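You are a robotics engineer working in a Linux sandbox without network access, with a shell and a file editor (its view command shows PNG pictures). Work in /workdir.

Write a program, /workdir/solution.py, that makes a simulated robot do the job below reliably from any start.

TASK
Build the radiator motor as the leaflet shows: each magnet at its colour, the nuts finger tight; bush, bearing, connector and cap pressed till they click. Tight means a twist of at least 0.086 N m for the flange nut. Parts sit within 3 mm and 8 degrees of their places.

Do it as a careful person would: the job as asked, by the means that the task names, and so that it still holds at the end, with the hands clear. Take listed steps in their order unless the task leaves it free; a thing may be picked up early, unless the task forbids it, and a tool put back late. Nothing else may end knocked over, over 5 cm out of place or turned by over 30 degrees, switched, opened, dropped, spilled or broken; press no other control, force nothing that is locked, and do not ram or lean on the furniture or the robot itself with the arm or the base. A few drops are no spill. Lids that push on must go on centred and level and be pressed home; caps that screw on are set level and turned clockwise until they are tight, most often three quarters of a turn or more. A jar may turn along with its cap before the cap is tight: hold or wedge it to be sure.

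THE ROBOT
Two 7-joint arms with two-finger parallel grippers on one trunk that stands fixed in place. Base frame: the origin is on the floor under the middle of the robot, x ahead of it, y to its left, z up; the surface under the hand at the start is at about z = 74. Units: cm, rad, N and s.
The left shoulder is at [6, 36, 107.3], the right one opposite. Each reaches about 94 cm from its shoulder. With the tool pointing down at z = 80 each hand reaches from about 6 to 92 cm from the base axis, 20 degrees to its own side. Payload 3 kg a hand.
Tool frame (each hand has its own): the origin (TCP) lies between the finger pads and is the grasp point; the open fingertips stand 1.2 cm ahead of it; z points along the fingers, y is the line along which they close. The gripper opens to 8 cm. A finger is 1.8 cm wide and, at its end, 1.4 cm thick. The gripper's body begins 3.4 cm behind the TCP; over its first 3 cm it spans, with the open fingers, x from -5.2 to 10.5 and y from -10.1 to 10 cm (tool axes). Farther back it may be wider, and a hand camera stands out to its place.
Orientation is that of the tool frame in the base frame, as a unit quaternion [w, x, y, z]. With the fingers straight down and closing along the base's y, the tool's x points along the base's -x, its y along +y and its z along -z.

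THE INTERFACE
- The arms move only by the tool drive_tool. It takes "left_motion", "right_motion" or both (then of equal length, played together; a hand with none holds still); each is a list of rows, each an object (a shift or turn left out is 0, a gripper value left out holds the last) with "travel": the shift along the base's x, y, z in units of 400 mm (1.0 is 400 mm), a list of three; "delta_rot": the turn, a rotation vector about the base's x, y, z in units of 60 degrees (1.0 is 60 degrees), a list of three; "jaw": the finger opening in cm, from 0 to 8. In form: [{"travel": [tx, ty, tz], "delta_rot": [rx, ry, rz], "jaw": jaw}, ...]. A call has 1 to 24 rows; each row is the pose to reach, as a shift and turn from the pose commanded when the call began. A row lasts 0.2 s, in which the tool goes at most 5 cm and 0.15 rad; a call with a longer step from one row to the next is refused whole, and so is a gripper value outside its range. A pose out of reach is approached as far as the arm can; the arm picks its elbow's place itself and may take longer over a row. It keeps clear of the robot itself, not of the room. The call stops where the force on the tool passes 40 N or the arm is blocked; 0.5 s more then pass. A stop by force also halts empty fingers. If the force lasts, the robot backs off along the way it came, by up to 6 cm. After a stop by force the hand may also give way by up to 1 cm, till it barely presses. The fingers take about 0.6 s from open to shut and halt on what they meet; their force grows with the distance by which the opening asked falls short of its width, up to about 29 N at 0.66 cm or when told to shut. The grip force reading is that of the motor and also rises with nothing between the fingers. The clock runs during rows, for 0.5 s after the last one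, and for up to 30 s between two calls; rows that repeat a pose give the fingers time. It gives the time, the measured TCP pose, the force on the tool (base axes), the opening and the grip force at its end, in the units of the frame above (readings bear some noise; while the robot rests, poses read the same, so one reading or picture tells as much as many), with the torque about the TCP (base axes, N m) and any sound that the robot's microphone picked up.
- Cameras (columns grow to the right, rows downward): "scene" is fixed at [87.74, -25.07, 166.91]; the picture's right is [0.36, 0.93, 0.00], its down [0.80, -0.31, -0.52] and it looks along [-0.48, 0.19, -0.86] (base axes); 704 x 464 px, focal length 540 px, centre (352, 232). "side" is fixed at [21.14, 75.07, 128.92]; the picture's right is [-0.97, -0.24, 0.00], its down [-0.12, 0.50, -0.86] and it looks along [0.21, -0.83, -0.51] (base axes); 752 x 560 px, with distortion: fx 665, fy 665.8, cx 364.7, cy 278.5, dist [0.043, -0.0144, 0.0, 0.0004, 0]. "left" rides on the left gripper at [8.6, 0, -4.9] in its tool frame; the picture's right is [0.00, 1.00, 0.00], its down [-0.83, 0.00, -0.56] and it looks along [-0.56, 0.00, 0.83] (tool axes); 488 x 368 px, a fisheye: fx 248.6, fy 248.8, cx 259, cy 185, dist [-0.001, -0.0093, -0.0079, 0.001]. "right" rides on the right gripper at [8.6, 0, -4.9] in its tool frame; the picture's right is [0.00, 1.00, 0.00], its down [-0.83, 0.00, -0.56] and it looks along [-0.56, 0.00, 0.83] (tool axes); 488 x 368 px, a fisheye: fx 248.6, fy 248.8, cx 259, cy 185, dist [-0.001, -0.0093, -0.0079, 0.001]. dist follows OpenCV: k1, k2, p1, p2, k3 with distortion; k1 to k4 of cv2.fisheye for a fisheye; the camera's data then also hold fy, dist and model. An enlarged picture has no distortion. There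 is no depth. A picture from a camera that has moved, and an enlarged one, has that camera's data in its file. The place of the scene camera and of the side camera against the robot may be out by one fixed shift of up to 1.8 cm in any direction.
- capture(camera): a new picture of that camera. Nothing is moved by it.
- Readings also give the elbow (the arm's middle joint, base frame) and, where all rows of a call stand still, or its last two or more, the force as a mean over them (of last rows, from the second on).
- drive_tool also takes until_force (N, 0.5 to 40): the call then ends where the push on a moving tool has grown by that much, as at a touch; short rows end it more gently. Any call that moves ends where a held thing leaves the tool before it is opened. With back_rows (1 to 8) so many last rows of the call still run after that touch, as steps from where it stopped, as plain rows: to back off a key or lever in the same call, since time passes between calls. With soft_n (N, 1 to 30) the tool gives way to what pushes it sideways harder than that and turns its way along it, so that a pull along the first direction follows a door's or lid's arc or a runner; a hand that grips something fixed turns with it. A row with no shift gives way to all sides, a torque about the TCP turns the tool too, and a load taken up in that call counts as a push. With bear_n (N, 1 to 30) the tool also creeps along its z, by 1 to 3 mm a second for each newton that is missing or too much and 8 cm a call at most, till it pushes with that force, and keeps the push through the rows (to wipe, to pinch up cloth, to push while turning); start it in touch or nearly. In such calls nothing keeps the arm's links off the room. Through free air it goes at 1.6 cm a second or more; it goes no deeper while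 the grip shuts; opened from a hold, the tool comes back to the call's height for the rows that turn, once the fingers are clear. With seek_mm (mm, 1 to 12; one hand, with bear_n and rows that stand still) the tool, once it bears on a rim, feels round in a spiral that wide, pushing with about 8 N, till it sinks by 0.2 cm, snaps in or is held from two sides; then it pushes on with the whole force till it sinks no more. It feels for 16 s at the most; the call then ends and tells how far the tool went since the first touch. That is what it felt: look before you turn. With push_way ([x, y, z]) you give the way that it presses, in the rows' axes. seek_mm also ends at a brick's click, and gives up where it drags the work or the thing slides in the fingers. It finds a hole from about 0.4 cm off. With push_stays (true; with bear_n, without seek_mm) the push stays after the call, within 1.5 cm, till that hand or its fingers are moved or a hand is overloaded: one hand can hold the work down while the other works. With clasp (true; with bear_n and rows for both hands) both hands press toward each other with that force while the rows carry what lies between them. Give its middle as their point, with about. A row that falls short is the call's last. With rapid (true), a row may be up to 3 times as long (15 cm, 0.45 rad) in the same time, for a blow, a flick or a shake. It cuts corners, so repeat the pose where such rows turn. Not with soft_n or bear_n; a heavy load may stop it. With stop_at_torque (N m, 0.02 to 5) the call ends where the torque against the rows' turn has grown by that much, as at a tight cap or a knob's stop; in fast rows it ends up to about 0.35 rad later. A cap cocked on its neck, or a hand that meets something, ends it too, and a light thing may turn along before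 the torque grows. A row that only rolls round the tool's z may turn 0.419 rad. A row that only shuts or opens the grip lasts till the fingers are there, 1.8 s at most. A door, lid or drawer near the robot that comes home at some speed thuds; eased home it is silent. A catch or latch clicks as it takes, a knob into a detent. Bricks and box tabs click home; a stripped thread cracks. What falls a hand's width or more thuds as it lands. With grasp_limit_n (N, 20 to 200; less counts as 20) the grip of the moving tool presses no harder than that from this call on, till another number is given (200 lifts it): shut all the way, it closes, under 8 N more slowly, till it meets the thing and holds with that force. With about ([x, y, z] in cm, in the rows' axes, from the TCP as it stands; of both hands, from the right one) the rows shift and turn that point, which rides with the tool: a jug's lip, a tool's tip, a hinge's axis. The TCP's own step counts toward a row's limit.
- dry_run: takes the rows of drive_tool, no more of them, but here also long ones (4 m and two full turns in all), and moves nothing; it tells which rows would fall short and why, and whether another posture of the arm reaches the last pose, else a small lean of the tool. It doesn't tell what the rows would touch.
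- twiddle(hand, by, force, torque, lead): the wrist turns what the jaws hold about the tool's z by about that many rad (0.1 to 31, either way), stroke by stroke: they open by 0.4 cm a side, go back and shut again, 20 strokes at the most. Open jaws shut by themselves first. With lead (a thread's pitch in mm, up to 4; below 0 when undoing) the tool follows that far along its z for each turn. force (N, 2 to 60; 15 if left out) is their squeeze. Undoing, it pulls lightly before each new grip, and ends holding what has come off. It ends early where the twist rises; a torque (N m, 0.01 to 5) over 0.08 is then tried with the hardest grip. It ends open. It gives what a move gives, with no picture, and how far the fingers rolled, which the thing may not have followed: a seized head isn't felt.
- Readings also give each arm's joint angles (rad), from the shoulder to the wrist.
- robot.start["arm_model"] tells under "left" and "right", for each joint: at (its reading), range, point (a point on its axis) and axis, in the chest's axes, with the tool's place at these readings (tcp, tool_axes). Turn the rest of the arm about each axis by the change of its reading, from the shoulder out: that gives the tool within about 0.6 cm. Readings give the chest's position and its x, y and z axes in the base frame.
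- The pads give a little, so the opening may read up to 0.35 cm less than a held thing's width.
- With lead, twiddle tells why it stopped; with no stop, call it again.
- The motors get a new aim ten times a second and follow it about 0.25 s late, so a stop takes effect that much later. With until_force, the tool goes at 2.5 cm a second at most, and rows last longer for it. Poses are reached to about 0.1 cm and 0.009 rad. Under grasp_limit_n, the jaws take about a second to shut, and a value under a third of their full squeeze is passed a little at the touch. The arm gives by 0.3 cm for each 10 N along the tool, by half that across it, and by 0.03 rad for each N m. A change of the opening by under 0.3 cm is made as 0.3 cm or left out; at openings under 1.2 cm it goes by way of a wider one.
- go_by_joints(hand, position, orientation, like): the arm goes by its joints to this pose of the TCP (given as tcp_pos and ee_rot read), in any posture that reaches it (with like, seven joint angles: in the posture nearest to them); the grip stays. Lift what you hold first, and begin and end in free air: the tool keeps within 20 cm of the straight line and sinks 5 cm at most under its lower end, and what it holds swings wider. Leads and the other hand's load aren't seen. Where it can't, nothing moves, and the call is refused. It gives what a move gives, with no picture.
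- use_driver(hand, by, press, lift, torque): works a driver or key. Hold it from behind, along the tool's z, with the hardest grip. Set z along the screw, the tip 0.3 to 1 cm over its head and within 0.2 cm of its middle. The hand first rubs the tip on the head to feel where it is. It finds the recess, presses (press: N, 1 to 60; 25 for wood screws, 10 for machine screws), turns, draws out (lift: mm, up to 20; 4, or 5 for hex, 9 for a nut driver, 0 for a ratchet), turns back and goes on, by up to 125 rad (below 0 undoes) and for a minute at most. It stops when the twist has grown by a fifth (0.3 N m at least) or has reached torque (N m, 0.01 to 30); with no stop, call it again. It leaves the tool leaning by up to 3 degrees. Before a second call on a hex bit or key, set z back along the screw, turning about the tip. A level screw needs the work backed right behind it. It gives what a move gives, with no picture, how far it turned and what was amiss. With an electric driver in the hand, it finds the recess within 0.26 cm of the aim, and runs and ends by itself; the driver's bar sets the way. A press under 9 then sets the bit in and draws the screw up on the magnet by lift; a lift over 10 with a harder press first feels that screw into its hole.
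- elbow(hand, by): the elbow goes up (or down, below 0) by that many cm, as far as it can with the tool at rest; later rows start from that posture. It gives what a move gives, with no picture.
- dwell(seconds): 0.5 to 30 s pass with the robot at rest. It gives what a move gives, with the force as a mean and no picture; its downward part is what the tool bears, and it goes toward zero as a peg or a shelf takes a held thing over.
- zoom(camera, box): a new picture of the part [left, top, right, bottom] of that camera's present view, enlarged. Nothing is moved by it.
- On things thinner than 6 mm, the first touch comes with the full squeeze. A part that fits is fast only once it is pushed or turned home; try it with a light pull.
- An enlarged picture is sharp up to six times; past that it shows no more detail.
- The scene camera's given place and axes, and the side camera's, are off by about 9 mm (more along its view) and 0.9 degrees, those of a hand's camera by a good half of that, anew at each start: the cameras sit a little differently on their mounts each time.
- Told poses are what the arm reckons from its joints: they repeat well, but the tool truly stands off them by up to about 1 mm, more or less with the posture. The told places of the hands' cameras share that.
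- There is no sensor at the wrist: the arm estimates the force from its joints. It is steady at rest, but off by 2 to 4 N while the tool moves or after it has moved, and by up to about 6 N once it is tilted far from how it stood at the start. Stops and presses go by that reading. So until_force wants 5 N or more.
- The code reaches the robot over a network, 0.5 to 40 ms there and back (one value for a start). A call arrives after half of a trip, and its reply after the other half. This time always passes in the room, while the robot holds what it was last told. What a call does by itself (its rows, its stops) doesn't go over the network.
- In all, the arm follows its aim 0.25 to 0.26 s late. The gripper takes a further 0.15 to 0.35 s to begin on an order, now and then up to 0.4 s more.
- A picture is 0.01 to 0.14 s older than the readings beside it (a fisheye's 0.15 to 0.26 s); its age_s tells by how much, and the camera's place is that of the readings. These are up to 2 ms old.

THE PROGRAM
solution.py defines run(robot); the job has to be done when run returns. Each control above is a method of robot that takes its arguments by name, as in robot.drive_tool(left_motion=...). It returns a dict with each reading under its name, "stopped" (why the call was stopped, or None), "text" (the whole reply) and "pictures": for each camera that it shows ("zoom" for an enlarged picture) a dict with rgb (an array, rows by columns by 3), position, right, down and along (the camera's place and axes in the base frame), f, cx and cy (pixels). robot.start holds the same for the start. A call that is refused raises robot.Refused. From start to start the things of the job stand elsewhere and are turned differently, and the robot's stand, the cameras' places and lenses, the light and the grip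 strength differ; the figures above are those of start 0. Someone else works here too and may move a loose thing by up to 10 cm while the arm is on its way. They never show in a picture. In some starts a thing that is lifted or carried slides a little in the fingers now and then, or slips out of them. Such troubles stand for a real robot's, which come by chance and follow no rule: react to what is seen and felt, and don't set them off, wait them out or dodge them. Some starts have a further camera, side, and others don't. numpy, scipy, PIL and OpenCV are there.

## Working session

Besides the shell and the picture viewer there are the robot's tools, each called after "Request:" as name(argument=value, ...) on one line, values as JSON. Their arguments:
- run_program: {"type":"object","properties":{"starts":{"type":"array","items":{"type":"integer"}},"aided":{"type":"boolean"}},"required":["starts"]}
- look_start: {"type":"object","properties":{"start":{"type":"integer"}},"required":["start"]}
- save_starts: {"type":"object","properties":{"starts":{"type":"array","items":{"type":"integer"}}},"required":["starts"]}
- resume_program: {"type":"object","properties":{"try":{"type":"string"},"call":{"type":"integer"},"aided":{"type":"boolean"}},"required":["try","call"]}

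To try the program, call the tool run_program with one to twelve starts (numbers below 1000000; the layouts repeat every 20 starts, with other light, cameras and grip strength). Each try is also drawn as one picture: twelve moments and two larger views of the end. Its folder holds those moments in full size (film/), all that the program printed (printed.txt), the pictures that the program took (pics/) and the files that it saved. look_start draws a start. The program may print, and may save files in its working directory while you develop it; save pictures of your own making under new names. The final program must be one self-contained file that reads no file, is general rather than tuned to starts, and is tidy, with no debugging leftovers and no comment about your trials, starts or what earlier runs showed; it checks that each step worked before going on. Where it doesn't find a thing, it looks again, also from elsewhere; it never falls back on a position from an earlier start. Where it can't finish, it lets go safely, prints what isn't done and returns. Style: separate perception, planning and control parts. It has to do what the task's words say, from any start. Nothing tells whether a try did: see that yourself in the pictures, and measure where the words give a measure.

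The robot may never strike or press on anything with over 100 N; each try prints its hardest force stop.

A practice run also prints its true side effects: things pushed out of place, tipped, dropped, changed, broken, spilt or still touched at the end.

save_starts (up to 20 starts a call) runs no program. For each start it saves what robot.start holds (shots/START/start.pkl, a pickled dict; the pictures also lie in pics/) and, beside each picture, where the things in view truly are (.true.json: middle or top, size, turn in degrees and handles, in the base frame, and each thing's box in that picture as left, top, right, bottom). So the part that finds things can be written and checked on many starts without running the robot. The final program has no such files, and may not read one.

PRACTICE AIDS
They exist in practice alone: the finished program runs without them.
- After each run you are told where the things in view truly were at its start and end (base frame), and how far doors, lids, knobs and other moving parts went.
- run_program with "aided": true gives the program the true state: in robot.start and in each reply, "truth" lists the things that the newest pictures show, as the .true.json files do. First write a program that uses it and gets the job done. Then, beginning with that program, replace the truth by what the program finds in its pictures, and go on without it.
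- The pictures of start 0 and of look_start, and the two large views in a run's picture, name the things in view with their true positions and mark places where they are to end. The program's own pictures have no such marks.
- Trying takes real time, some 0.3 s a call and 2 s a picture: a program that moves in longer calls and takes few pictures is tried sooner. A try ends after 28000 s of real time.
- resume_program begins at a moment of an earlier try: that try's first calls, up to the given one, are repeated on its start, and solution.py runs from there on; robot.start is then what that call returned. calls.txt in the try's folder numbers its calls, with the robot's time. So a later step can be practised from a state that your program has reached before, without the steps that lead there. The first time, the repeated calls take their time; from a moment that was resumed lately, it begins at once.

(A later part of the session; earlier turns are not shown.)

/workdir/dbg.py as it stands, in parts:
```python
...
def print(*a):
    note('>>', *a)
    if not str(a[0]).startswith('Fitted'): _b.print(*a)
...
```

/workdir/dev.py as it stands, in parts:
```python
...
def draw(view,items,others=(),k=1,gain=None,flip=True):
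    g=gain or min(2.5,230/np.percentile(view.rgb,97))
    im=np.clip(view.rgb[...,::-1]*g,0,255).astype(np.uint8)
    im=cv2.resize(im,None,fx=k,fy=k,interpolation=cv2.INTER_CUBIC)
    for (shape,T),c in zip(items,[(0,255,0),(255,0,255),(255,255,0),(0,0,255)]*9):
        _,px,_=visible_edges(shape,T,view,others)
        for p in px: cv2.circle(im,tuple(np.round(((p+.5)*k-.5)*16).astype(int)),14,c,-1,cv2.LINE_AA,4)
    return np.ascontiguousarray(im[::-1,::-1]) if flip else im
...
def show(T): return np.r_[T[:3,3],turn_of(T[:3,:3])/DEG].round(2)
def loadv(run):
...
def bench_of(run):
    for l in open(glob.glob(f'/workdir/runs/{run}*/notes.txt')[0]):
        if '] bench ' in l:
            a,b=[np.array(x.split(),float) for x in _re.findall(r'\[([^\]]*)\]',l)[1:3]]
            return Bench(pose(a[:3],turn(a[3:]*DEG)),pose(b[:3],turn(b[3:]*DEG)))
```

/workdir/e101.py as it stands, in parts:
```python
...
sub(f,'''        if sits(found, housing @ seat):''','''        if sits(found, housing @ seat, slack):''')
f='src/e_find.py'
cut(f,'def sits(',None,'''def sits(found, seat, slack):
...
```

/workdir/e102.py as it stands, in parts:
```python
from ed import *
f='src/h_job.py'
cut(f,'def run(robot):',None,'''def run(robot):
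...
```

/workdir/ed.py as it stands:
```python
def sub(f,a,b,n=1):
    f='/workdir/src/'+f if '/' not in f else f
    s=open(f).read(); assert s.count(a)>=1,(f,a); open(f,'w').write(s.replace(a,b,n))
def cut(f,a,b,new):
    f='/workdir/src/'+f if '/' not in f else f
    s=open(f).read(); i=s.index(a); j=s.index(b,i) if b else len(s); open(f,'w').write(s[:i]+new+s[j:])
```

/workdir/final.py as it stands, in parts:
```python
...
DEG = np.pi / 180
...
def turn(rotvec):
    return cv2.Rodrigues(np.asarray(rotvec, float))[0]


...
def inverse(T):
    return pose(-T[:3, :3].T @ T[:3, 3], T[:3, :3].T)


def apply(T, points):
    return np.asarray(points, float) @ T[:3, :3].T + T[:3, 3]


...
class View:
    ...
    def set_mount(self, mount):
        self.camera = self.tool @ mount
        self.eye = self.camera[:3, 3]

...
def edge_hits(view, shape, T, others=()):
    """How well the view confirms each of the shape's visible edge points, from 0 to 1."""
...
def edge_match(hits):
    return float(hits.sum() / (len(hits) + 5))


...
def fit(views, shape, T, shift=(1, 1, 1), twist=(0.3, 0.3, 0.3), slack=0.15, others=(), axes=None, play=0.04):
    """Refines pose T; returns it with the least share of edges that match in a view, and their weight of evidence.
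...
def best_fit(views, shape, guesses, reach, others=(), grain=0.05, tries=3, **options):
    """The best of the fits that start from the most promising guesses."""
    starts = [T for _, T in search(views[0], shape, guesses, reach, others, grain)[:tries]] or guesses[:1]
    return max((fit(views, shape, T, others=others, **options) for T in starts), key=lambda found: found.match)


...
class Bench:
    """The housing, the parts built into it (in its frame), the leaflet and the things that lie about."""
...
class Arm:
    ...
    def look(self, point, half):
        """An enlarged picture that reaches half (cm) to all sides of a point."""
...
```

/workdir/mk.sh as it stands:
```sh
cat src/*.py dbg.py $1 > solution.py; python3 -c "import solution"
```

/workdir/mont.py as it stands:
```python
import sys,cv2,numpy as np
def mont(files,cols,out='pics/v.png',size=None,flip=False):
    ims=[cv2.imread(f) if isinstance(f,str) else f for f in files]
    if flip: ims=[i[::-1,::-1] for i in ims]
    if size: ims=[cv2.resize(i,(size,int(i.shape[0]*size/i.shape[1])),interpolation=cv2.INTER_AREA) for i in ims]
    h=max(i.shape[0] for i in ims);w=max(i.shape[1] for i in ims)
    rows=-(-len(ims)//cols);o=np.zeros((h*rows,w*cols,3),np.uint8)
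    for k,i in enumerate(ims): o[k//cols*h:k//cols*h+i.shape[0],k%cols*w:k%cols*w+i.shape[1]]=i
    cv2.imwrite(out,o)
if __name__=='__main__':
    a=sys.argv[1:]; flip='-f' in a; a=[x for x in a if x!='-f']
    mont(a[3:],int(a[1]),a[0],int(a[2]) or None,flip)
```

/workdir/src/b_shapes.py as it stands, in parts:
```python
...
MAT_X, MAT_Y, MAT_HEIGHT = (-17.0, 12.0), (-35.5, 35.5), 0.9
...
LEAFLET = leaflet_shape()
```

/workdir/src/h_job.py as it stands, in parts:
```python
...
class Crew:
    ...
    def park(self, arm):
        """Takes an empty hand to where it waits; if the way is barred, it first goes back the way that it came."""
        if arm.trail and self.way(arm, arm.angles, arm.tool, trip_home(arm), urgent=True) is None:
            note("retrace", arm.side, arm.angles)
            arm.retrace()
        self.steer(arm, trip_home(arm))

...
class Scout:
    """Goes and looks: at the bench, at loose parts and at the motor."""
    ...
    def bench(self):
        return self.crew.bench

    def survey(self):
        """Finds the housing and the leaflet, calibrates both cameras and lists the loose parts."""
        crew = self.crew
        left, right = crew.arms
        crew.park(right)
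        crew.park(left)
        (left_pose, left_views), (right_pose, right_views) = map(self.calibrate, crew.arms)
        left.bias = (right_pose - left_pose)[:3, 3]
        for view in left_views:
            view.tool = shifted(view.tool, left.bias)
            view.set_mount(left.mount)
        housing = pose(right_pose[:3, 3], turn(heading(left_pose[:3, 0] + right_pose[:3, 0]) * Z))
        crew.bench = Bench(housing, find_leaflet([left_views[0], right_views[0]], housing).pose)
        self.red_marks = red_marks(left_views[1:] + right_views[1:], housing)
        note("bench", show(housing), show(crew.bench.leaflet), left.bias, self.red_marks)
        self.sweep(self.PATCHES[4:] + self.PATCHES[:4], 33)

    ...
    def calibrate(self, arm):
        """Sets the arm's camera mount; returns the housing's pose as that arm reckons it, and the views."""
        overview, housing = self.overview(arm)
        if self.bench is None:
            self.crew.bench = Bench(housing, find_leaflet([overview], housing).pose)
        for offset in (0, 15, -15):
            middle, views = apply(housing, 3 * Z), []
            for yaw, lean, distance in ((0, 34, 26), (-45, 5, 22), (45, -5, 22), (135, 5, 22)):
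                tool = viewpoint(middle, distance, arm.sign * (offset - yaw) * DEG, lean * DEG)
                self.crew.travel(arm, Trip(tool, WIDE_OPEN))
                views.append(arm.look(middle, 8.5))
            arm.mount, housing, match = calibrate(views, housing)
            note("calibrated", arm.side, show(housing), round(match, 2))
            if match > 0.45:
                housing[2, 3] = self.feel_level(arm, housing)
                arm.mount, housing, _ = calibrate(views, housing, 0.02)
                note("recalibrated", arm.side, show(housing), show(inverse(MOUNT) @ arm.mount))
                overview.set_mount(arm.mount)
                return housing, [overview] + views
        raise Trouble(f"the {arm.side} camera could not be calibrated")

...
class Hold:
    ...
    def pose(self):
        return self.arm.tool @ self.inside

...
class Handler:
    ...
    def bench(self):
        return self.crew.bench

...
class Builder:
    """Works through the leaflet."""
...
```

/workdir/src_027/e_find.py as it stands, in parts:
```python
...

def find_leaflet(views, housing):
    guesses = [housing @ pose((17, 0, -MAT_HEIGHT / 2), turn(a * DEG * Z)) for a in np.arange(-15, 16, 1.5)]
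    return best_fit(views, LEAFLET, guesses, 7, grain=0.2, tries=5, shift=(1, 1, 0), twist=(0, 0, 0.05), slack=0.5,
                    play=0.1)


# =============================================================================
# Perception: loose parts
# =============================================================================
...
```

View /workdir/pics/v.png

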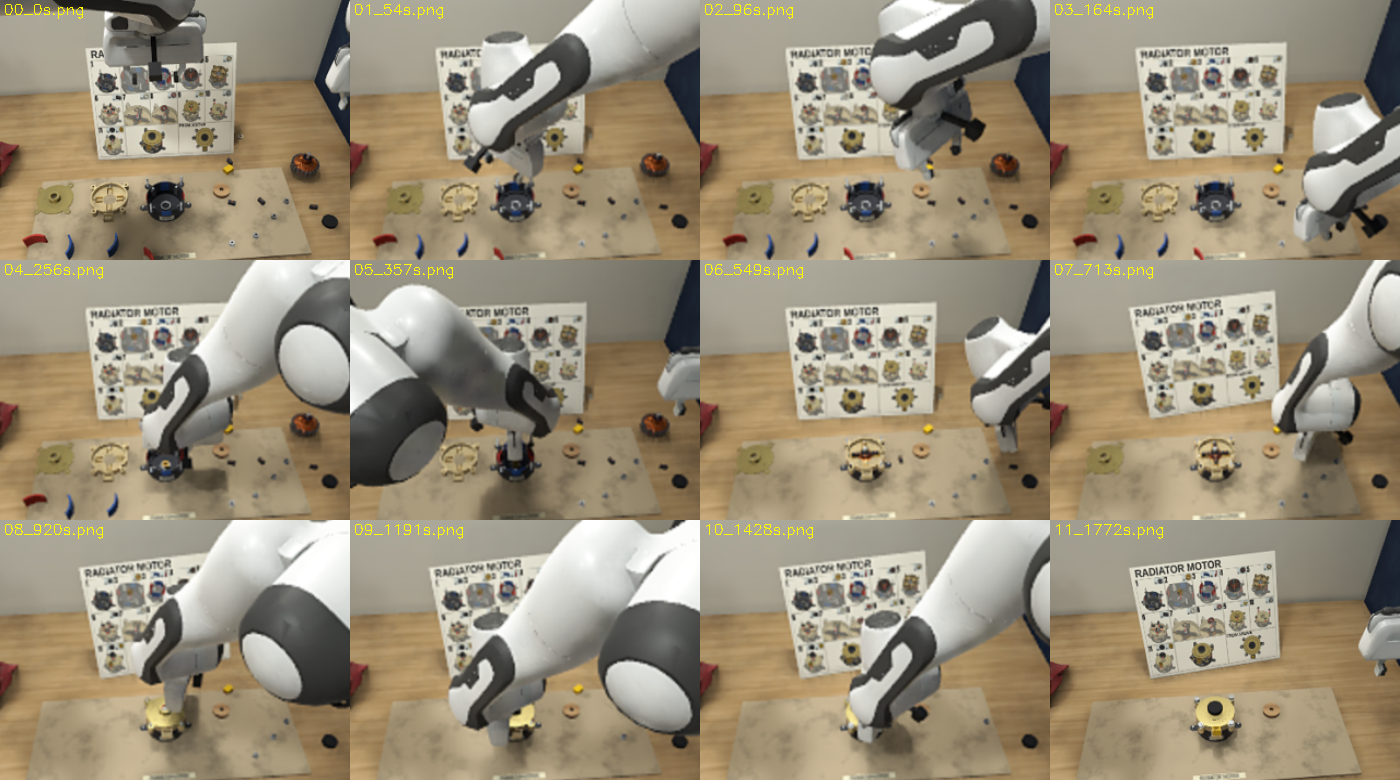

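```bash
cd /workdir && export OMP_NUM_THREADS=1 && cat > t50.py <<'EOF'
from dev import *
V=loadv('027_start149'); B=bench_of('027_start149')
print([(i,v.tag,v.hand) for i,v in enumerate(V[:12])])
for i in (0,5):
    src=V[i+1] 
mounts={v.hand:inverse(v.tool)@v.camera for v in V[10:]}
ims=[]
for i in (0,5,23,87,115,117):
    v=V[i]; v.set_mount(mounts[v.hand])
    ims.append(cv2.resize(draw(v,[(LEAFLET,B.leaflet)],flip=False),(450,450)))
    print(i,v.rgb.shape,edge_match(edge_hits(v,LEAFLET,B.leaflet)))
cv2.imwrite('pics/v.png',np.vstack([np.hstack(ims[:3]),np.hstack(ims[3:])]))
EOF
python3 t50.py; grep -h "\] bench" runs/02[4-7]*/notes.txt | cut -c1-120
```

```text
[(0, 'overview', 'left'), (1, 'calibrate', 'left'), (2, 'calibrate', 'left'), (3, 'calibrate', 'left'), (4, 'calibrate', 'left'), (5, 'overview', 'right'), (6, 'calibrate', 'right'), (7, 'calibrate', 'right'), (8, 'calibrate', 'right'), (9, 'calibrate', 'right'), (10, 'explore', 'right'), (11, 'explore', 'right')]
0 (488, 488, 3) 0.8728715901882732
5 (488, 488, 3) 0.8723885794498685
23 (488, 488, 3) 0.06926106669606592
87 (488, 488, 3) 0.24260722362894274
115 (488, 488, 3) 0.0016603548101117743
117 (488, 488, 3) 0.01469074144868788
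[36 v9] bench [52.01 -7.1  74.94  0.    0.    0.18] [68.64 -6.76 74.49  0.    0.    4.  ] [-0.07 -0.07  0.12] [1.5707963
[35 v9] bench [52.09 -1.88 74.97  0.    0.    0.15] [70.92 -3.99 74.52  0.    0.    0.51] [0.05 0.01 0.12] [1.5707963267
[37 v9] bench [47.03  3.05 75.04  0.    0.    0.03] [65.59 -0.78 74.59  0.    0.    7.09] [-0.14  0.01  0.13] [1.5707963
[36 v9] bench [47.15  8.08 74.96  0.    0.    0.09] [61.62  7.02 74.51  0.    0.    0.94] [0.09 0.06 0.13] [1.5707963267
[35 v9] bench [52.13 -1.84 75.01  0.    0.   -0.03] [68.58  0.5  74.56  0.    0.   -0.44] [0.07 0.14 0.17] [1.5707963267
[37 v9] bench [47.09 -2.06 74.97  0.    0.    0.12] [61.31 -3.48 74.52  0.    0.    1.61] [ 0.02 -0.08  0.09] [1.5707963
[37 v9] bench [46.89  3.18 74.96  0.    0.    0.19] [65.14  3.11 74.51  0.    0.    9.01] [-0.27  0.2   0.1 ] [1.5707963
[37 v9] bench [52.18 -2.05 75.03  0.    0.   -0.09] [71.58 -2.79 74.58  0.    0.   -2.06] [ 0.05 -0.15  0.19] [1.5707963
[36 v9] bench [51.9   3.   74.95  0.    0.    0.03] [71.07  3.76 74.5   0.    0.   -7.4 ] [-0.26  0.13  0.1 ] [1.5707963
[35 v9] bench [51.96  8.04 75.01  0.    0.   -0.1 ] [ 71.82   6.9   74.56   0.     0.   -11.83] [-0.11  0.06  0.19] [1.5
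[37 v9] bench [52.13 -2.05 74.97  0.    0.    0.18] [71.96 -6.29 74.52  0.    0.   12.9 ] [-0.02 -0.08  0.1 ] [1.5707963
[35 v9] bench [47.19 -1.99 74.95  0.    0.    0.02] [64.6 -1.9 74.5  0.   0.  -3.9] [ 0.08 -0.05  0.09] [1.5707963267948
[35 v9] bench [51.99 -1.97 74.98  0.    0.    0.07] [67.8  -1.65 74.53  0.    0.   -1.82] [-0.12 -0.    0.11] [1.5707963
[36 v9] bench [47.03  2.91 75.02  0.    0.   -0.1 ] [61.11  0.32 74.57  0.    0.    0.84] [-0.1  -0.03  0.21] [1.5707963
[38 v9] bench [47.28  3.19 75.04  0.    0.   -0.07] [63.64  6.15 74.59  0.    0.   -6.55] [0.15 0.18 0.24] [1.5707963267
[36 v9] bench [ 52.23 -11.99  75.01   0.     0.    -0.02] [ 69.9  -12.43  74.56   0.     0.     5.54] [0.19 0.05 0.18] [
[34 v9] bench [47.23  8.04 74.98  0.    0.    0.08] [66.57  6.43 74.53  0.    0.   10.51] [ 0.14 -0.07  0.12] [1.5707963
[37 v9] bench [52.   -1.81 75.    0.    0.   -0.16] [71.4  -2.57 74.55  0.    0.   -2.37] [-0.16  0.09  0.16] [1.5707963
[36 v9] bench [52.26 -2.1  75.03  0.    0.   -0.14] [71.37 -3.26 74.58  0.    0.   -5.77] [ 0.2  -0.17  0.18] [1.5707963
[35 v9] bench [46.97  2.87 75.02  0.    0.    0.23] [65.69 -0.89 74.57  0.    0.    7.2 ] [-0.1  -0.06  0.18] [1.5707963
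[37 v9] bench [52.17 -1.88 75.01  0.    0.    0.04] [71.91  0.63 74.56  0.    0.   -0.96] [-0.    0.17  0.13] [1.5707963
[36 v9] bench [47.03  7.91 75.    0.    0.   -0.01] [61.61  6.8  74.55  0.    0.    0.76] [-0.03 -0.08  0.16] [1.5707963
[36 v9] bench [47.17  3.11 74.98  0.    0.    0.09] [65.39  2.99 74.53  0.    0.    8.99] [0.12 0.09 0.12] [1.5707963267
[36 v9] bench [46.98 -6.95 74.97  0.    0.   -0.02] [63.08 -4.31 74.52  0.    0.    4.91] [-0.14  0.07  0.14] [1.5707963
```

View /workdir/pics/v.png

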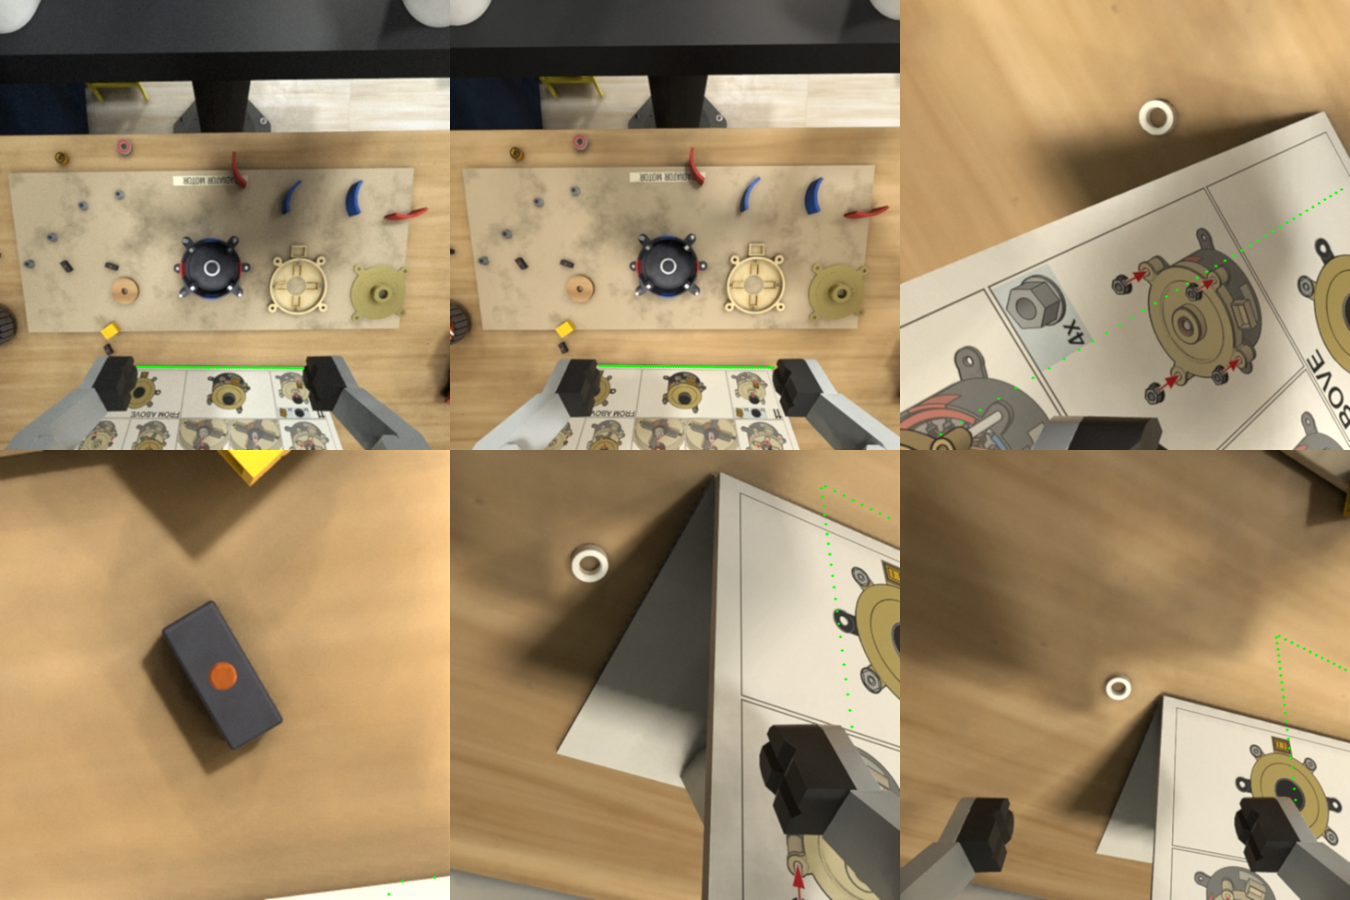

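```bash
cd /workdir && export OMP_NUM_THREADS=1 && grep -ln "find_leaflet" *.py | tr '\n' ' '; cat > e103.py <<'EOF'
from ed import *
f='src/e_find.py'
cut(f,'def find_leaflet(','''

# ====''','''def find_leaflet(views, housing):
    """The leaflet's pose: its foot line from the first view, and its place along that line from all of them."""
    options = dict(shift=(1, 1, 0), twist=(0, 0, 0.05), slack=0.5, play=0.1)
    guesses = [housing @ pose((17, 0, -MAT_HEIGHT / 2), turn(a * DEG * Z)) for a in np.arange(-15, 16, 1.5)]
    rough = best_fit(views[:1], LEAFLET, guesses, 7, grain=0.2, tries=5, **options).pose
    return max((fit(views, LEAFLET, rough @ pose(y * Y), **options) for y in range(-10, 11)),
               key=lambda found: found.evidence).pose
''')
f='src/h_job.py'
sub(f,'''        crew.bench = Bench(housing, find_leaflet([left_views[0], right_views[0]], housing).pose)
''','''        crew.park(right)
        sides = [arm.look(apply(self.bench.leaflet, (4, arm.sign * 15, 7)), 22) for arm in crew.arms]
        crew.bench = Bench(housing, find_leaflet([left_views[0], right_views[0]] + sides, housing))
''')
sub(f,'''find_leaflet([overview], housing).pose)''','''find_leaflet([overview], housing))''')
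EOF
python3 e103.py; sh final.sh; cat > x_survey.py <<'EOF'

def run(robot):
    Scout.sweep = lambda *a, **k: None
    Builder(robot).scout.survey()
EOF
sh mk.sh x_survey.py
```

```text
final.py solution.py t1.py t10.py t12.py t13.py t14.py t23.py t27.py t28.py t3.py t30.py t31.py t4.py t5.py t6.py t7.py 2658 lines; longest 120
unused ['_', 'run']
undefined set()
```

Request:
run_program(starts=[149,133,135,137,134,122,146,130,143,156], aided=true)

```text
start 149: the program ran to its end; ended at 86 s after 39 calls; force stops 0; side effects: none; picture: runs/028_start149/film.png
truly, at the start (base frame, cm): red field magnet middle [43.3, 31.5, 76.3], turned 9.0 degrees; blue field magnet middle [40.6, 22.5, 76.3], turned -90.0 degrees; red field magnet middle [35.9, 2.7, 76.3], turned -68.0 degrees; blue field magnet middle [40.2, 11.6, 76.3], turned -111.0 degrees; rewound armature middle [62.7, -43.7, 77.5], turned -105.0 degrees; brush plate middle [54.5, 13.5, 75.7], turned -90.0 degrees; carbon brush middle [51.5, -28.4, 75.4], turned 32.0 degrees; carbon brush middle [67.9, -22.5, 74.5], turned 22.0 degrees; carbon brush middle [49.1, -42.6, 74.5], turned -105.0 degrees; carbon brush middle [51.6, -20.2, 75.4], turned -111.0 degrees; nylon spacer middle [78.8, -28.0, 74.3], turned -118.0 degrees; motor end shield middle [57.1, 29.0, 75.7], turned -179.0 degrees; bronze bush middle [32.8, -27.9, 74.5], turned -16.0 degrees; shaft bearing middle [31.0, -16.9, 74.4], turned -159.0 degrees; flange nut middle [39.1, -18.0, 75.3], turned -90.0 degrees; flange nut middle [40.9, -24.5, 75.3], turned 107.0 degrees
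truly, at the end (base frame, cm): red field magnet middle [43.3, 31.5, 76.3], turned 9.0 degrees; blue field magnet middle [40.6, 22.5, 76.3], turned -90.0 degrees; red field magnet middle [35.9, 2.7, 76.3], turned -68.0 degrees; blue field magnet middle [40.2, 11.6, 76.3], turned -111.0 degrees; rewound armature middle [62.7, -43.7, 77.5], turned -105.0 degrees; brush plate middle [54.5, 13.5, 75.7], turned -90.0 degrees; carbon brush middle [51.5, -28.4, 75.4], turned 32.0 degrees; carbon brush middle [67.9, -22.5, 74.5], turned 22.0 degrees; carbon brush middle [49.1, -42.6, 74.5], turned -105.0 degrees; carbon brush middle [51.6, -20.2, 75.4], turned -111.0 degrees; nylon spacer middle [78.8, -28.0, 74.3], turned -118.0 degrees; motor end shield middle [57.1, 29.0, 75.7], turned -179.0 degrees; bronze bush middle [32.8, -27.9, 74.5], turned -16.0 degrees; shaft bearing middle [31.0, -16.9, 74.4], turned -159.0 degrees; flange nut middle [39.1, -18.0, 75.3], turned -90.0 degrees; flange nut middle [40.9, -24.5, 75.3], turned 107.0 degrees

start 133: the program ran to its end; ended at 88 s after 41 calls; force stops 0; side effects: none; picture: runs/028_start133/film.png
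truly, at the start (base frame, cm): red field magnet middle [45.4, 31.6, 76.3], turned 115.0 degrees; blue field magnet middle [40.6, 22.5, 76.3], turned -90.0 degrees; red field magnet middle [38.1, 3.8, 76.3], turned 78.0 degrees; blue field magnet middle [32.5, 21.2, 75.4], turned 158.0 degrees; rewound armature middle [60.9, -14.8, 78.3], turned -27.0 degrees; brush plate middle [56.4, 12.1, 75.7], turned 93.0 degrees; carbon brush middle [31.6, 0.3, 74.5], turned -147.0 degrees; carbon brush middle [38.7, -28.2, 75.4], turned 123.0 degrees; carbon brush middle [31.8, -15.6, 74.5], turned 71.0 degrees; carbon brush middle [64.9, -39.1, 74.5], turned 17.0 degrees; nylon spacer middle [31.6, -22.3, 74.3], turned -92.0 degrees; motor end shield middle [62.7, 28.2, 75.7], turned 160.0 degrees; bronze bush middle [42.6, -26.9, 75.4], turned -85.0 degrees; shaft bearing middle [58.3, -44.6, 74.4], turned 60.0 degrees; flange nut middle [39.1, -18.0, 75.3], turned -90.0 degrees; flange nut middle [42.4, -22.3, 75.3], turned -114.0 degrees
truly, at the end (base frame, cm): red field magnet middle [45.4, 31.6, 76.3], turned 115.0 degrees; blue field magnet middle [40.6, 22.5, 76.3], turned -90.0 degrees; red field magnet middle [38.1, 3.8, 76.3], turned 78.0 degrees; blue field magnet middle [32.5, 21.2, 75.4], turned 158.0 degrees; rewound armature middle [60.9, -14.8, 78.3], turned -27.0 degrees; brush plate middle [56.4, 12.1, 75.7], turned 93.0 degrees; carbon brush middle [31.6, 0.3, 74.5], turned -147.0 degrees; carbon brush middle [38.7, -28.2, 75.4], turned 123.0 degrees; carbon brush middle [31.8, -15.6, 74.5], turned 71.0 degrees; carbon brush middle [64.9, -39.1, 74.5], turned 17.0 degrees; nylon spacer middle [31.6, -22.3, 74.3], turned -92.0 degrees; motor end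 shield middle [62.8, 28.2, 75.7], turned 160.0 degrees; bronze bush middle [42.6, -26.9, 75.4], turned -85.0 degrees; shaft bearing middle [58.3, -44.6, 74.4], turned 60.0 degrees; flange nut middle [39.1, -18.0, 75.3], turned -90.0 degrees; flange nut middle [42.4, -22.3, 75.3], turned -114.0 degrees

start 135: the program ran to its end; ended at 86 s after 40 calls; force stops 0; side effects: none; picture: runs/028_start135/film.png
truly, at the start (base frame, cm): red field magnet middle [41.0, 42.4, 76.3], turned 76.0 degrees; blue field magnet middle [40.6, 32.5, 76.3], turned -90.0 degrees; red field magnet middle [33.5, 17.6, 75.0], turned 18.0 degrees; blue field magnet middle [31.9, 27.1, 75.4], turned 9.0 degrees; rewound armature middle [56.1, -8.0, 78.4], turned -90.0 degrees; brush plate middle [54.5, 23.5, 75.7], turned -90.0 degrees; carbon brush middle [31.9, -7.6, 74.5], turned -133.0 degrees; carbon brush middle [42.3, -17.6, 75.4], turned 75.0 degrees; carbon brush middle [64.0, -6.3, 75.4], turned 10.0 degrees; carbon brush middle [34.4, -26.7, 75.1], turned -1.0 degrees; nylon spacer middle [32.3, 2.8, 74.3], turned 89.0 degrees; motor end shield middle [52.4, 41.3, 75.7], turned -58.0 degrees; bronze bush middle [61.4, -15.7, 75.4], turned 75.0 degrees; shaft bearing middle [46.6, -6.1, 75.3], turned -98.0 degrees; flange nut middle [39.1, -8.0, 75.3], turned -90.0 degrees; flange nut middle [42.9, -12.6, 75.3], turned -62.0 degrees
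truly, at the end (base frame, cm): red field magnet middle [41.0, 42.4, 76.3], turned 76.0 degrees; blue field magnet middle [40.6, 32.5, 76.3], turned -90.0 degrees; red field magnet middle [33.5, 17.6, 75.0], turned 18.0 degrees; blue field magnet middle [31.9, 27.1, 75.4], turned 9.0 degrees; rewound armature middle [56.1, -8.0, 78.4], turned -90.0 degrees; brush plate middle [54.5, 23.5, 75.7], turned -90.0 degrees; carbon brush middle [31.9, -7.6, 74.5], turned -133.0 degrees; carbon brush middle [42.3, -17.6, 75.4], turned 75.0 degrees; carbon brush middle [64.0, -6.3, 75.4], turned 10.0 degrees; carbon brush middle [34.4, -26.7, 75.1], turned -1.0 degrees; nylon spacer middle [32.3, 2.8, 74.3], turned 89.0 degrees; motor end shield middle [52.4, 41.3, 75.7], turned -58.0 degrees; bronze bush middle [61.4, -15.7, 75.4], turned 75.0 degrees; shaft bearing middle [46.6, -6.1, 75.3], turned -98.0 degrees; flange nut middle [39.1, -8.0, 75.3], turned -90.0 degrees; flange nut middle [42.9, -12.6, 75.3], turned -62.0 degrees

start 137: the program ran to its end; ended at 88 s after 41 calls; force stops 0; side effects: none; picture: runs/028_start137/film.png
truly, at the start (base frame, cm): red field magnet middle [40.8, 32.3, 75.6], turned 108.0 degrees; blue field magnet middle [40.6, 22.5, 76.3], turned -90.0 degrees; red field magnet middle [40.6, 10.5, 76.3], turned -90.0 degrees; blue field magnet middle [37.2, 15.8, 76.3], turned 46.0 degrees; rewound armature middle [60.0, -24.2, 78.4], turned 27.0 degrees; brush plate middle [54.5, 13.5, 75.7], turned -90.0 degrees; carbon brush middle [72.1, -33.5, 74.5], turned 52.0 degrees; carbon brush middle [32.7, -14.0, 74.5], turned -133.0 degrees; carbon brush middle [46.0, -26.7, 75.4], turned -103.0 degrees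; carbon brush middle [42.2, -23.4, 75.4], turned 54.0 degrees; nylon spacer middle [38.6, -45.1, 74.3], turned 145.0 degrees; motor end shield middle [57.2, 33.3, 75.7], turned -143.0 degrees; bronze bush middle [44.8, -43.5, 74.5], turned -107.0 degrees; shaft bearing middle [39.9, -29.4, 75.3], turned 52.0 degrees; flange nut middle [39.1, -18.0, 75.3], turned -90.0 degrees; flange nut middle [32.2, -17.8, 74.4], turned 124.0 degrees
truly, at the end (base frame, cm): red field magnet middle [40.8, 32.3, 75.6], turned 104.0 degrees; blue field magnet middle [40.6, 22.5, 76.3], turned -90.0 degrees; red field magnet middle [40.6, 10.5, 76.3], turned -90.0 degrees; blue field magnet middle [37.2, 15.8, 76.3], turned 46.0 degrees; rewound armature middle [60.0, -24.2, 78.4], turned 27.0 degrees; brush plate middle [54.5, 13.5, 75.7], turned -90.0 degrees; carbon brush middle [72.1, -33.5, 74.5], turned 52.0 degrees; carbon brush middle [32.7, -14.0, 74.5], turned -133.0 degrees; carbon brush middle [46.0, -26.7, 75.4], turned -103.0 degrees; carbon brush middle [42.2, -23.4, 75.4], turned 54.0 degrees; nylon spacer middle [38.6, -45.1, 74.3], turned 145.0 degrees; motor end shield middle [57.2, 33.3, 75.7], turned -143.0 degrees; bronze bush middle [44.8, -43.5, 74.5], turned -107.0 degrees; shaft bearing middle [39.9, -29.4, 75.3], turned 52.0 degrees; flange nut middle [39.1, -18.0, 75.3], turned -90.0 degrees; flange nut middle [32.2, -17.8, 74.4], turned 124.0 degrees

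start 134: the program ran to its end; ended at 86 s after 40 calls; force stops 0; side effects: none; picture: runs/028_start134/film.png
truly, at the start (base frame, cm): red field magnet middle [47.0, 34.6, 76.3], turned -96.0 degrees; blue field magnet middle [40.6, 27.5, 76.3], turned -90.0 degrees; red field magnet middle [40.0, 17.4, 76.3], turned -116.0 degrees; blue field magnet middle [31.7, 15.8, 75.4], turned 157.0 degrees; rewound armature middle [48.9, -12.4, 78.4], turned 68.0 degrees; brush plate middle [54.5, 18.5, 75.7], turned -90.0 degrees; carbon brush middle [31.0, 1.4, 74.5], turned -178.0 degrees; carbon brush middle [44.8, -41.6, 74.5], turned -7.0 degrees; carbon brush middle [67.5, -25.0, 74.5], turned -137.0 degrees; carbon brush middle [46.6, -23.7, 75.4], turned -86.0 degrees; nylon spacer middle [43.3, -22.6, 75.2], turned -110.0 degrees; motor end shield middle [60.9, 33.5, 75.7], turned -63.0 degrees; bronze bush middle [48.2, -37.1, 74.5], turned 63.0 degrees; shaft bearing middle [62.4, -19.9, 75.3], turned 173.0 degrees; flange nut middle [39.1, -13.0, 75.3], turned -90.0 degrees; flange nut middle [41.5, -18.8, 75.3], turned 100.0 degrees
truly, at the end (base frame, cm): red field magnet middle [47.0, 34.6, 76.3], turned -96.0 degrees; blue field magnet middle [40.6, 27.5, 76.3], turned -90.0 degrees; red field magnet middle [40.0, 17.4, 76.3], turned -116.0 degrees; blue field magnet middle [31.7, 15.8, 75.4], turned 157.0 degrees; rewound armature middle [48.9, -12.4, 78.4], turned 68.0 degrees; brush plate middle [54.5, 18.5, 75.7], turned -90.0 degrees; carbon brush middle [31.0, 1.4, 74.5], turned -178.0 degrees; carbon brush middle [44.8, -41.6, 74.5], turned -7.0 degrees; carbon brush middle [67.5, -25.0, 74.5], turned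 -137.0 degrees; carbon brush middle [46.6, -23.7, 75.4], turned -86.0 degrees; nylon spacer middle [43.3, -22.6, 75.2], turned -110.0 degrees; motor end shield middle [60.9, 33.5, 75.7], turned -63.0 degrees; bronze bush middle [48.2, -37.1, 74.5], turned 63.0 degrees; shaft bearing middle [62.4, -19.9, 75.3], turned 173.0 degrees; flange nut middle [39.1, -13.0, 75.3], turned -90.0 degrees; flange nut middle [41.5, -18.8, 75.3], turned 100.0 degrees

start 122: the program ran to its end; ended at 86 s after 40 calls; force stops 0; side effects: none; picture: runs/028_start122/film.png
truly, at the start (base frame, cm): red field magnet middle [46.1, 31.7, 76.3], turned 81.0 degrees; blue field magnet middle [40.6, 22.5, 76.3], turned -90.0 degrees; red field magnet middle [40.6, 10.5, 76.3], turned -90.0 degrees; blue field magnet middle [32.4, 11.7, 74.6], turned -16.0 degrees; rewound armature middle [33.6, 0.6, 77.5], turned -64.0 degrees; brush plate middle [54.5, 13.5, 75.7], turned -90.0 degrees; carbon brush middle [38.8, -37.0, 75.4], turned -77.0 degrees; carbon brush middle [50.2, -35.1, 75.4], turned 90.0 degrees; carbon brush middle [51.0, -21.5, 75.4], turned 133.0 degrees; carbon brush middle [43.9, -15.4, 75.4], turned 19.0 degrees; nylon spacer middle [32.0, -44.9, 74.3], turned 117.0 degrees; motor end shield middle [63.0, 27.6, 75.7], turned 152.0 degrees; bronze bush middle [42.8, -21.7, 75.4], turned -89.0 degrees; shaft bearing middle [48.5, -42.1, 74.4], turned -125.0 degrees; flange nut middle [39.1, -18.0, 75.3], turned -90.0 degrees; flange nut middle [31.8, -19.0, 74.4], turned 136.0 degrees
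truly, at the end (base frame, cm): red field magnet middle [46.1, 31.7, 76.3], turned 81.0 degrees; blue field magnet middle [40.6, 22.5, 76.3], turned -90.0 degrees; red field magnet middle [40.6, 10.5, 76.3], turned -90.0 degrees; blue field magnet middle [32.4, 11.7, 74.6], turned -16.0 degrees; rewound armature middle [33.6, 0.6, 77.5], turned -64.0 degrees; brush plate middle [54.5, 13.5, 75.7], turned -90.0 degrees; carbon brush middle [38.8, -37.0, 75.4], turned -77.0 degrees; carbon brush middle [50.2, -35.1, 75.4], turned 90.0 degrees; carbon brush middle [51.0, -21.5, 75.4], turned 133.0 degrees; carbon brush middle [43.9, -15.4, 75.4], turned 19.0 degrees; nylon spacer middle [32.0, -44.9, 74.3], turned 117.0 degrees; motor end shield middle [63.0, 27.6, 75.7], turned 152.0 degrees; bronze bush middle [42.8, -21.7, 75.4], turned -89.0 degrees; shaft bearing middle [48.5, -42.1, 74.4], turned -125.0 degrees; flange nut middle [39.1, -18.0, 75.3], turned -90.0 degrees; flange nut middle [31.8, -19.0, 74.4], turned 136.0 degrees

start 146: the program ran to its end; ended at 88 s after 40 calls; force stops 0; side effects: none; picture: runs/028_start146/film.png
truly, at the start (base frame, cm): red field magnet middle [36.5, 31.0, 75.4], turned -16.0 degrees; blue field magnet middle [40.6, 12.5, 76.3], turned -90.0 degrees; red field magnet middle [30.3, 1.6, 75.4], turned -177.0 degrees; blue field magnet middle [36.4, 6.8, 76.3], turned 89.0 degrees; rewound armature middle [37.0, -13.6, 78.4], turned -65.0 degrees; brush plate middle [58.8, 5.2, 75.7], turned 90.0 degrees; carbon brush middle [35.9, -50.7, 74.5], turned -94.0 degrees; carbon brush middle [64.7, -32.1, 75.1], turned 170.0 degrees; carbon brush middle [73.7, -40.9, 74.5], turned -13.0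 degrees; carbon brush middle [60.0, -32.7, 75.4], turned 18.0 degrees; nylon spacer middle [61.3, -51.1, 74.3], turned -30.0 degrees; motor end shield middle [58.7, 19.9, 75.7], turned -14.0 degrees; bronze bush middle [61.8, -55.4, 74.5], turned 141.0 degrees; shaft bearing middle [32.9, -34.0, 74.4], turned 94.0 degrees; flange nut middle [39.1, -28.0, 75.3], turned -90.0 degrees; flange nut middle [51.4, -31.4, 75.3], turned -172.0 degrees
truly, at the end (base frame, cm): red field magnet middle [36.5, 31.0, 75.4], turned -16.0 degrees; blue field magnet middle [40.6, 12.5, 76.3], turned -90.0 degrees; red field magnet middle [30.3, 1.6, 75.4], turned -177.0 degrees; blue field magnet middle [36.4, 6.8, 76.3], turned 89.0 degrees; rewound armature middle [37.0, -13.6, 78.4], turned -65.0 degrees; brush plate middle [58.8, 5.2, 75.7], turned 90.0 degrees; carbon brush middle [35.9, -50.7, 74.5], turned -94.0 degrees; carbon brush middle [64.7, -32.1, 75.1], turned 170.0 degrees; carbon brush middle [73.7, -40.9, 74.5], turned -13.0 degrees; carbon brush middle [60.0, -32.7, 75.4], turned 18.0 degrees; nylon spacer middle [61.3, -51.1, 74.3], turned -30.0 degrees; motor end shield middle [58.7, 19.9, 75.7], turned -14.0 degrees; bronze bush middle [61.8, -55.4, 74.5], turned 141.0 degrees; shaft bearing middle [32.9, -34.0, 74.4], turned 94.0 degrees; flange nut middle [39.1, -28.0, 75.3], turned -90.0 degrees; flange nut middle [51.4, -31.4, 75.3], turned -172.0 degrees

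start 130: the program ran to its end; ended at 86 s after 39 calls; force stops 0; side effects: none; picture: runs/028_start130/film.png
truly, at the start (base frame, cm): red field magnet middle [32.8, 48.7, 75.4], turned 116.0 degrees; blue field magnet middle [35.6, 32.5, 76.3], turned -90.0 degrees; red field magnet middle [26.7, 16.9, 75.4], turned -16.0 degrees; blue field magnet middle [31.7, 25.4, 76.3], turned 130.0 degrees; rewound armature middle [39.6, -37.2, 77.5], turned -176.0 degrees; brush plate middle [49.5, 23.5, 75.7], turned -90.0 degrees; carbon brush middle [34.7, 7.1, 75.4], turned -93.0 degrees; carbon brush middle [33.2, 2.2, 75.4], turned -160.0 degrees; carbon brush middle [47.3, -9.1, 75.4], turned -64.0 degrees; carbon brush middle [52.4, -12.3, 75.4], turned 63.0 degrees; nylon spacer middle [37.9, -5.9, 75.2], turned 147.0 degrees; motor end shield middle [50.3, 40.4, 75.7], turned 170.0 degrees; bronze bush middle [31.5, -17.7, 75.4], turned 161.0 degrees; shaft bearing middle [60.6, -26.6, 74.4], turned -56.0 degrees; flange nut middle [34.1, -8.0, 75.3], turned -90.0 degrees; flange nut middle [26.4, -13.8, 74.4], turned -54.0 degrees
truly, at the end (base frame, cm): red field magnet middle [32.8, 48.7, 75.4], turned 116.0 degrees; blue field magnet middle [35.6, 32.5, 76.3], turned -90.0 degrees; red field magnet middle [26.7, 16.9, 75.4], turned -16.0 degrees; blue field magnet middle [31.7, 25.4, 76.3], turned 130.0 degrees; rewound armature middle [39.6, -37.2, 77.5], turned -176.0 degrees; brush plate middle [49.5, 23.5, 75.7], turned -90.0 degrees; carbon brush middle [34.7, 7.1, 75.4], turned -93.0 degrees; carbon brush middle [33.2, 2.2, 75.4], turned -160.0 degrees; carbon brush middle [47.3, -9.1, 75.4], turned -64.0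 degrees; carbon brush middle [52.4, -12.3, 75.4], turned 63.0 degrees; nylon spacer middle [37.9, -5.9, 75.2], turned 147.0 degrees; motor end shield middle [50.3, 40.4, 75.7], turned 170.0 degrees; bronze bush middle [31.5, -17.7, 75.4], turned 161.0 degrees; shaft bearing middle [60.6, -26.6, 74.4], turned -56.0 degrees; flange nut middle [34.1, -8.0, 75.3], turned -90.0 degrees; flange nut middle [26.4, -13.8, 74.4], turned -54.0 degrees

start 143: the program ran to its end; ended at 88 s after 40 calls; force stops 0; side effects: none; picture: runs/028_start143/film.png
truly, at the start (base frame, cm): red field magnet middle [40.9, 34.7, 76.3], turned -164.0 degrees; blue field magnet middle [35.6, 27.5, 76.3], turned -90.0 degrees; red field magnet middle [32.7, 10.7, 76.3], turned 42.0 degrees; blue field magnet middle [27.2, 23.7, 75.4], turned -79.0 degrees; rewound armature middle [51.1, -13.0, 78.4], turned -90.0 degrees; brush plate middle [52.4, 17.3, 75.7], turned 94.0 degrees; carbon brush middle [27.4, -18.2, 74.5], turned -119.0 degrees; carbon brush middle [28.3, 5.0, 74.5], turned 139.0 degrees; carbon brush middle [57.0, -20.4, 75.4], turned 48.0 degrees; carbon brush middle [35.0, -36.1, 74.5], turned -176.0 degrees; nylon spacer middle [59.3, -36.2, 74.3], turned -64.0 degrees; motor end shield middle [58.1, 33.8, 75.7], turned 77.0 degrees; bronze bush middle [66.9, -28.7, 74.5], turned -168.0 degrees; shaft bearing middle [44.7, -26.2, 75.3], turned -176.0 degrees; flange nut middle [34.1, -13.0, 75.3], turned -90.0 degrees; flange nut middle [32.9, -19.4, 75.3], turned 38.0 degrees
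truly, at the end (base frame, cm): red field magnet middle [40.9, 34.7, 76.3], turned -164.0 degrees; blue field magnet middle [35.6, 27.5, 76.3], turned -90.0 degrees; red field magnet middle [32.7, 10.7, 76.3], turned 42.0 degrees; blue field magnet middle [27.2, 23.7, 75.4], turned -79.0 degrees; rewound armature middle [51.1, -13.0, 78.4], turned -90.0 degrees; brush plate middle [52.4, 17.3, 75.7], turned 94.0 degrees; carbon brush middle [27.4, -18.2, 74.5], turned -119.0 degrees; carbon brush middle [28.3, 5.0, 74.5], turned 139.0 degrees; carbon brush middle [57.0, -20.4, 75.4], turned 48.0 degrees; carbon brush middle [35.0, -36.1, 74.5], turned -176.0 degrees; nylon spacer middle [59.3, -36.2, 74.3], turned -64.0 degrees; motor end shield middle [58.1, 33.8, 75.7], turned 77.0 degrees; bronze bush middle [66.9, -28.7, 74.5], turned -168.0 degrees; shaft bearing middle [44.7, -26.2, 75.3], turned -176.0 degrees; flange nut middle [34.1, -13.0, 75.3], turned -90.0 degrees; flange nut middle [32.9, -19.4, 75.3], turned 38.0 degrees

start 156: the program ran to its end; ended at 86 s after 38 calls; force stops 0; side effects: none; picture: runs/028_start156/film.png
truly, at the start (base frame, cm): red field magnet middle [34.4, 33.7, 75.4], turned 113.0 degrees; blue field magnet middle [35.6, 17.5, 76.3], turned -90.0 degrees; red field magnet middle [30.7, 5.3, 75.1], turned 169.0 degrees; blue field magnet middle [27.7, 10.0, 75.4], turned 41.0 degrees; rewound armature middle [56.1, -25.5, 78.3], turned 14.0 degrees; brush plate middle [49.5, 8.5, 75.7], turned -90.0 degrees; carbon brush middle [31.5, -44.9, 74.5], turned -123.0 degrees; carbon brush middle [53.7, -40.4, 75.4], turned 72.0 degrees; carbon brush middle [43.3, -25.4, 75.4], turned -178.0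 degrees; carbon brush middle [46.6, -31.3, 75.4], turned 78.0 degrees; nylon spacer middle [27.9, -28.4, 74.3], turned -129.0 degrees; motor end shield middle [55.0, 26.5, 75.7], turned 92.0 degrees; bronze bush middle [35.5, -38.8, 75.4], turned 180.0 degrees; shaft bearing middle [27.7, -22.9, 74.4], turned 101.0 degrees; flange nut middle [34.1, -23.0, 75.3], turned -90.0 degrees; flange nut middle [40.6, -29.0, 75.3], turned -138.0 degrees
truly, at the end (base frame, cm): red field magnet middle [34.4, 33.7, 75.4], turned 113.0 degrees; blue field magnet middle [35.6, 17.5, 76.3], turned -90.0 degrees; red field magnet middle [30.7, 5.3, 75.1], turned 169.0 degrees; blue field magnet middle [27.7, 10.0, 75.4], turned 41.0 degrees; rewound armature middle [56.1, -25.5, 78.3], turned 14.0 degrees; brush plate middle [49.5, 8.5, 75.7], turned -90.0 degrees; carbon brush middle [31.5, -44.9, 74.5], turned -123.0 degrees; carbon brush middle [53.7, -40.4, 75.4], turned 72.0 degrees; carbon brush middle [43.3, -25.4, 75.4], turned -178.0 degrees; carbon brush middle [46.6, -31.3, 75.4], turned 78.0 degrees; nylon spacer middle [27.9, -28.4, 74.3], turned -129.0 degrees; motor end shield middle [55.0, 26.5, 75.7], turned 92.0 degrees; bronze bush middle [35.5, -38.8, 75.4], turned 180.0 degrees; shaft bearing middle [27.7, -22.9, 74.4], turned 101.0 degrees; flange nut middle [34.1, -23.0, 75.3], turned -90.0 degrees; flange nut middle [40.6, -29.0, 75.3], turned -138.0 degrees
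```

```bash
cd /workdir && export OMP_NUM_THREADS=1 && sh mk.sh && cat > t51.py <<'EOF'
from dev import *
ims=[]
for s,old in ((149,'027'),(133,'025'),(135,'025'),(137,'025'),(134,'025'),(122,'024'),(146,'026'),(130,'024'),(143,'026'),(156,'027')):
    V=loadv(f'028_start{s}'); B=bench_of(f'028_start{s}'); O=bench_of(f'{old}_start{s}')
    print(s,show(B.leaflet)[[0,1,5]],'old-new',show(inverse(B.leaflet)@O.leaflet)[[0,1,5]],[round(edge_match(edge_hits(v,LEAFLET,B.leaflet)),2) for v in V[-2:]])
    for v in V[-2:]:
        ims.append(cv2.resize(draw(v,[(LEAFLET,B.leaflet)]),(280,280),interpolation=cv2.INTER_AREA))
cv2.imwrite('pics/v.png',np.vstack([np.hstack(ims[i:i+5]) for i in range(0,20,5)]))
EOF
python3 t51.py
```

```text
149 [71.78 -3.04 -0.72] old-new [ 0.08  3.67 -0.24] [0.71, 0.73]
133 [71.22 -2.76 -1.83] old-new [ 0.36 -0.02 -0.23] [0.67, 0.44]
135 [ 71.75   6.08 -12.04] old-new [-0.1   0.82  0.21] [0.63, 0.66]
137 [71.83 -6.42 12.97] old-new [ 0.16  0.1  -0.07] [0.63, 0.7]
134 [71.05  3.85 -7.48] old-new [ 0.03 -0.09  0.08] [0.77, 0.66]
122 [70.77 -3.45  0.32] old-new [ 0.15 -0.54  0.19] [0.73, 0.75]
146 [ 69.88 -12.45   5.53] old-new [0.02 0.02 0.01] [0.9, 0.84]
130 [61.61  7.06  0.81] old-new [ 0.01 -0.04  0.13] [0.58, 0.72]
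143 [61.11  0.42  0.79] old-new [-0.   -0.1   0.05] [0.7, 0.61]
156 [62.99 -4.24  5.07] old-new [ 0.08 -0.08 -0.16] [0.65, 0.76]
```

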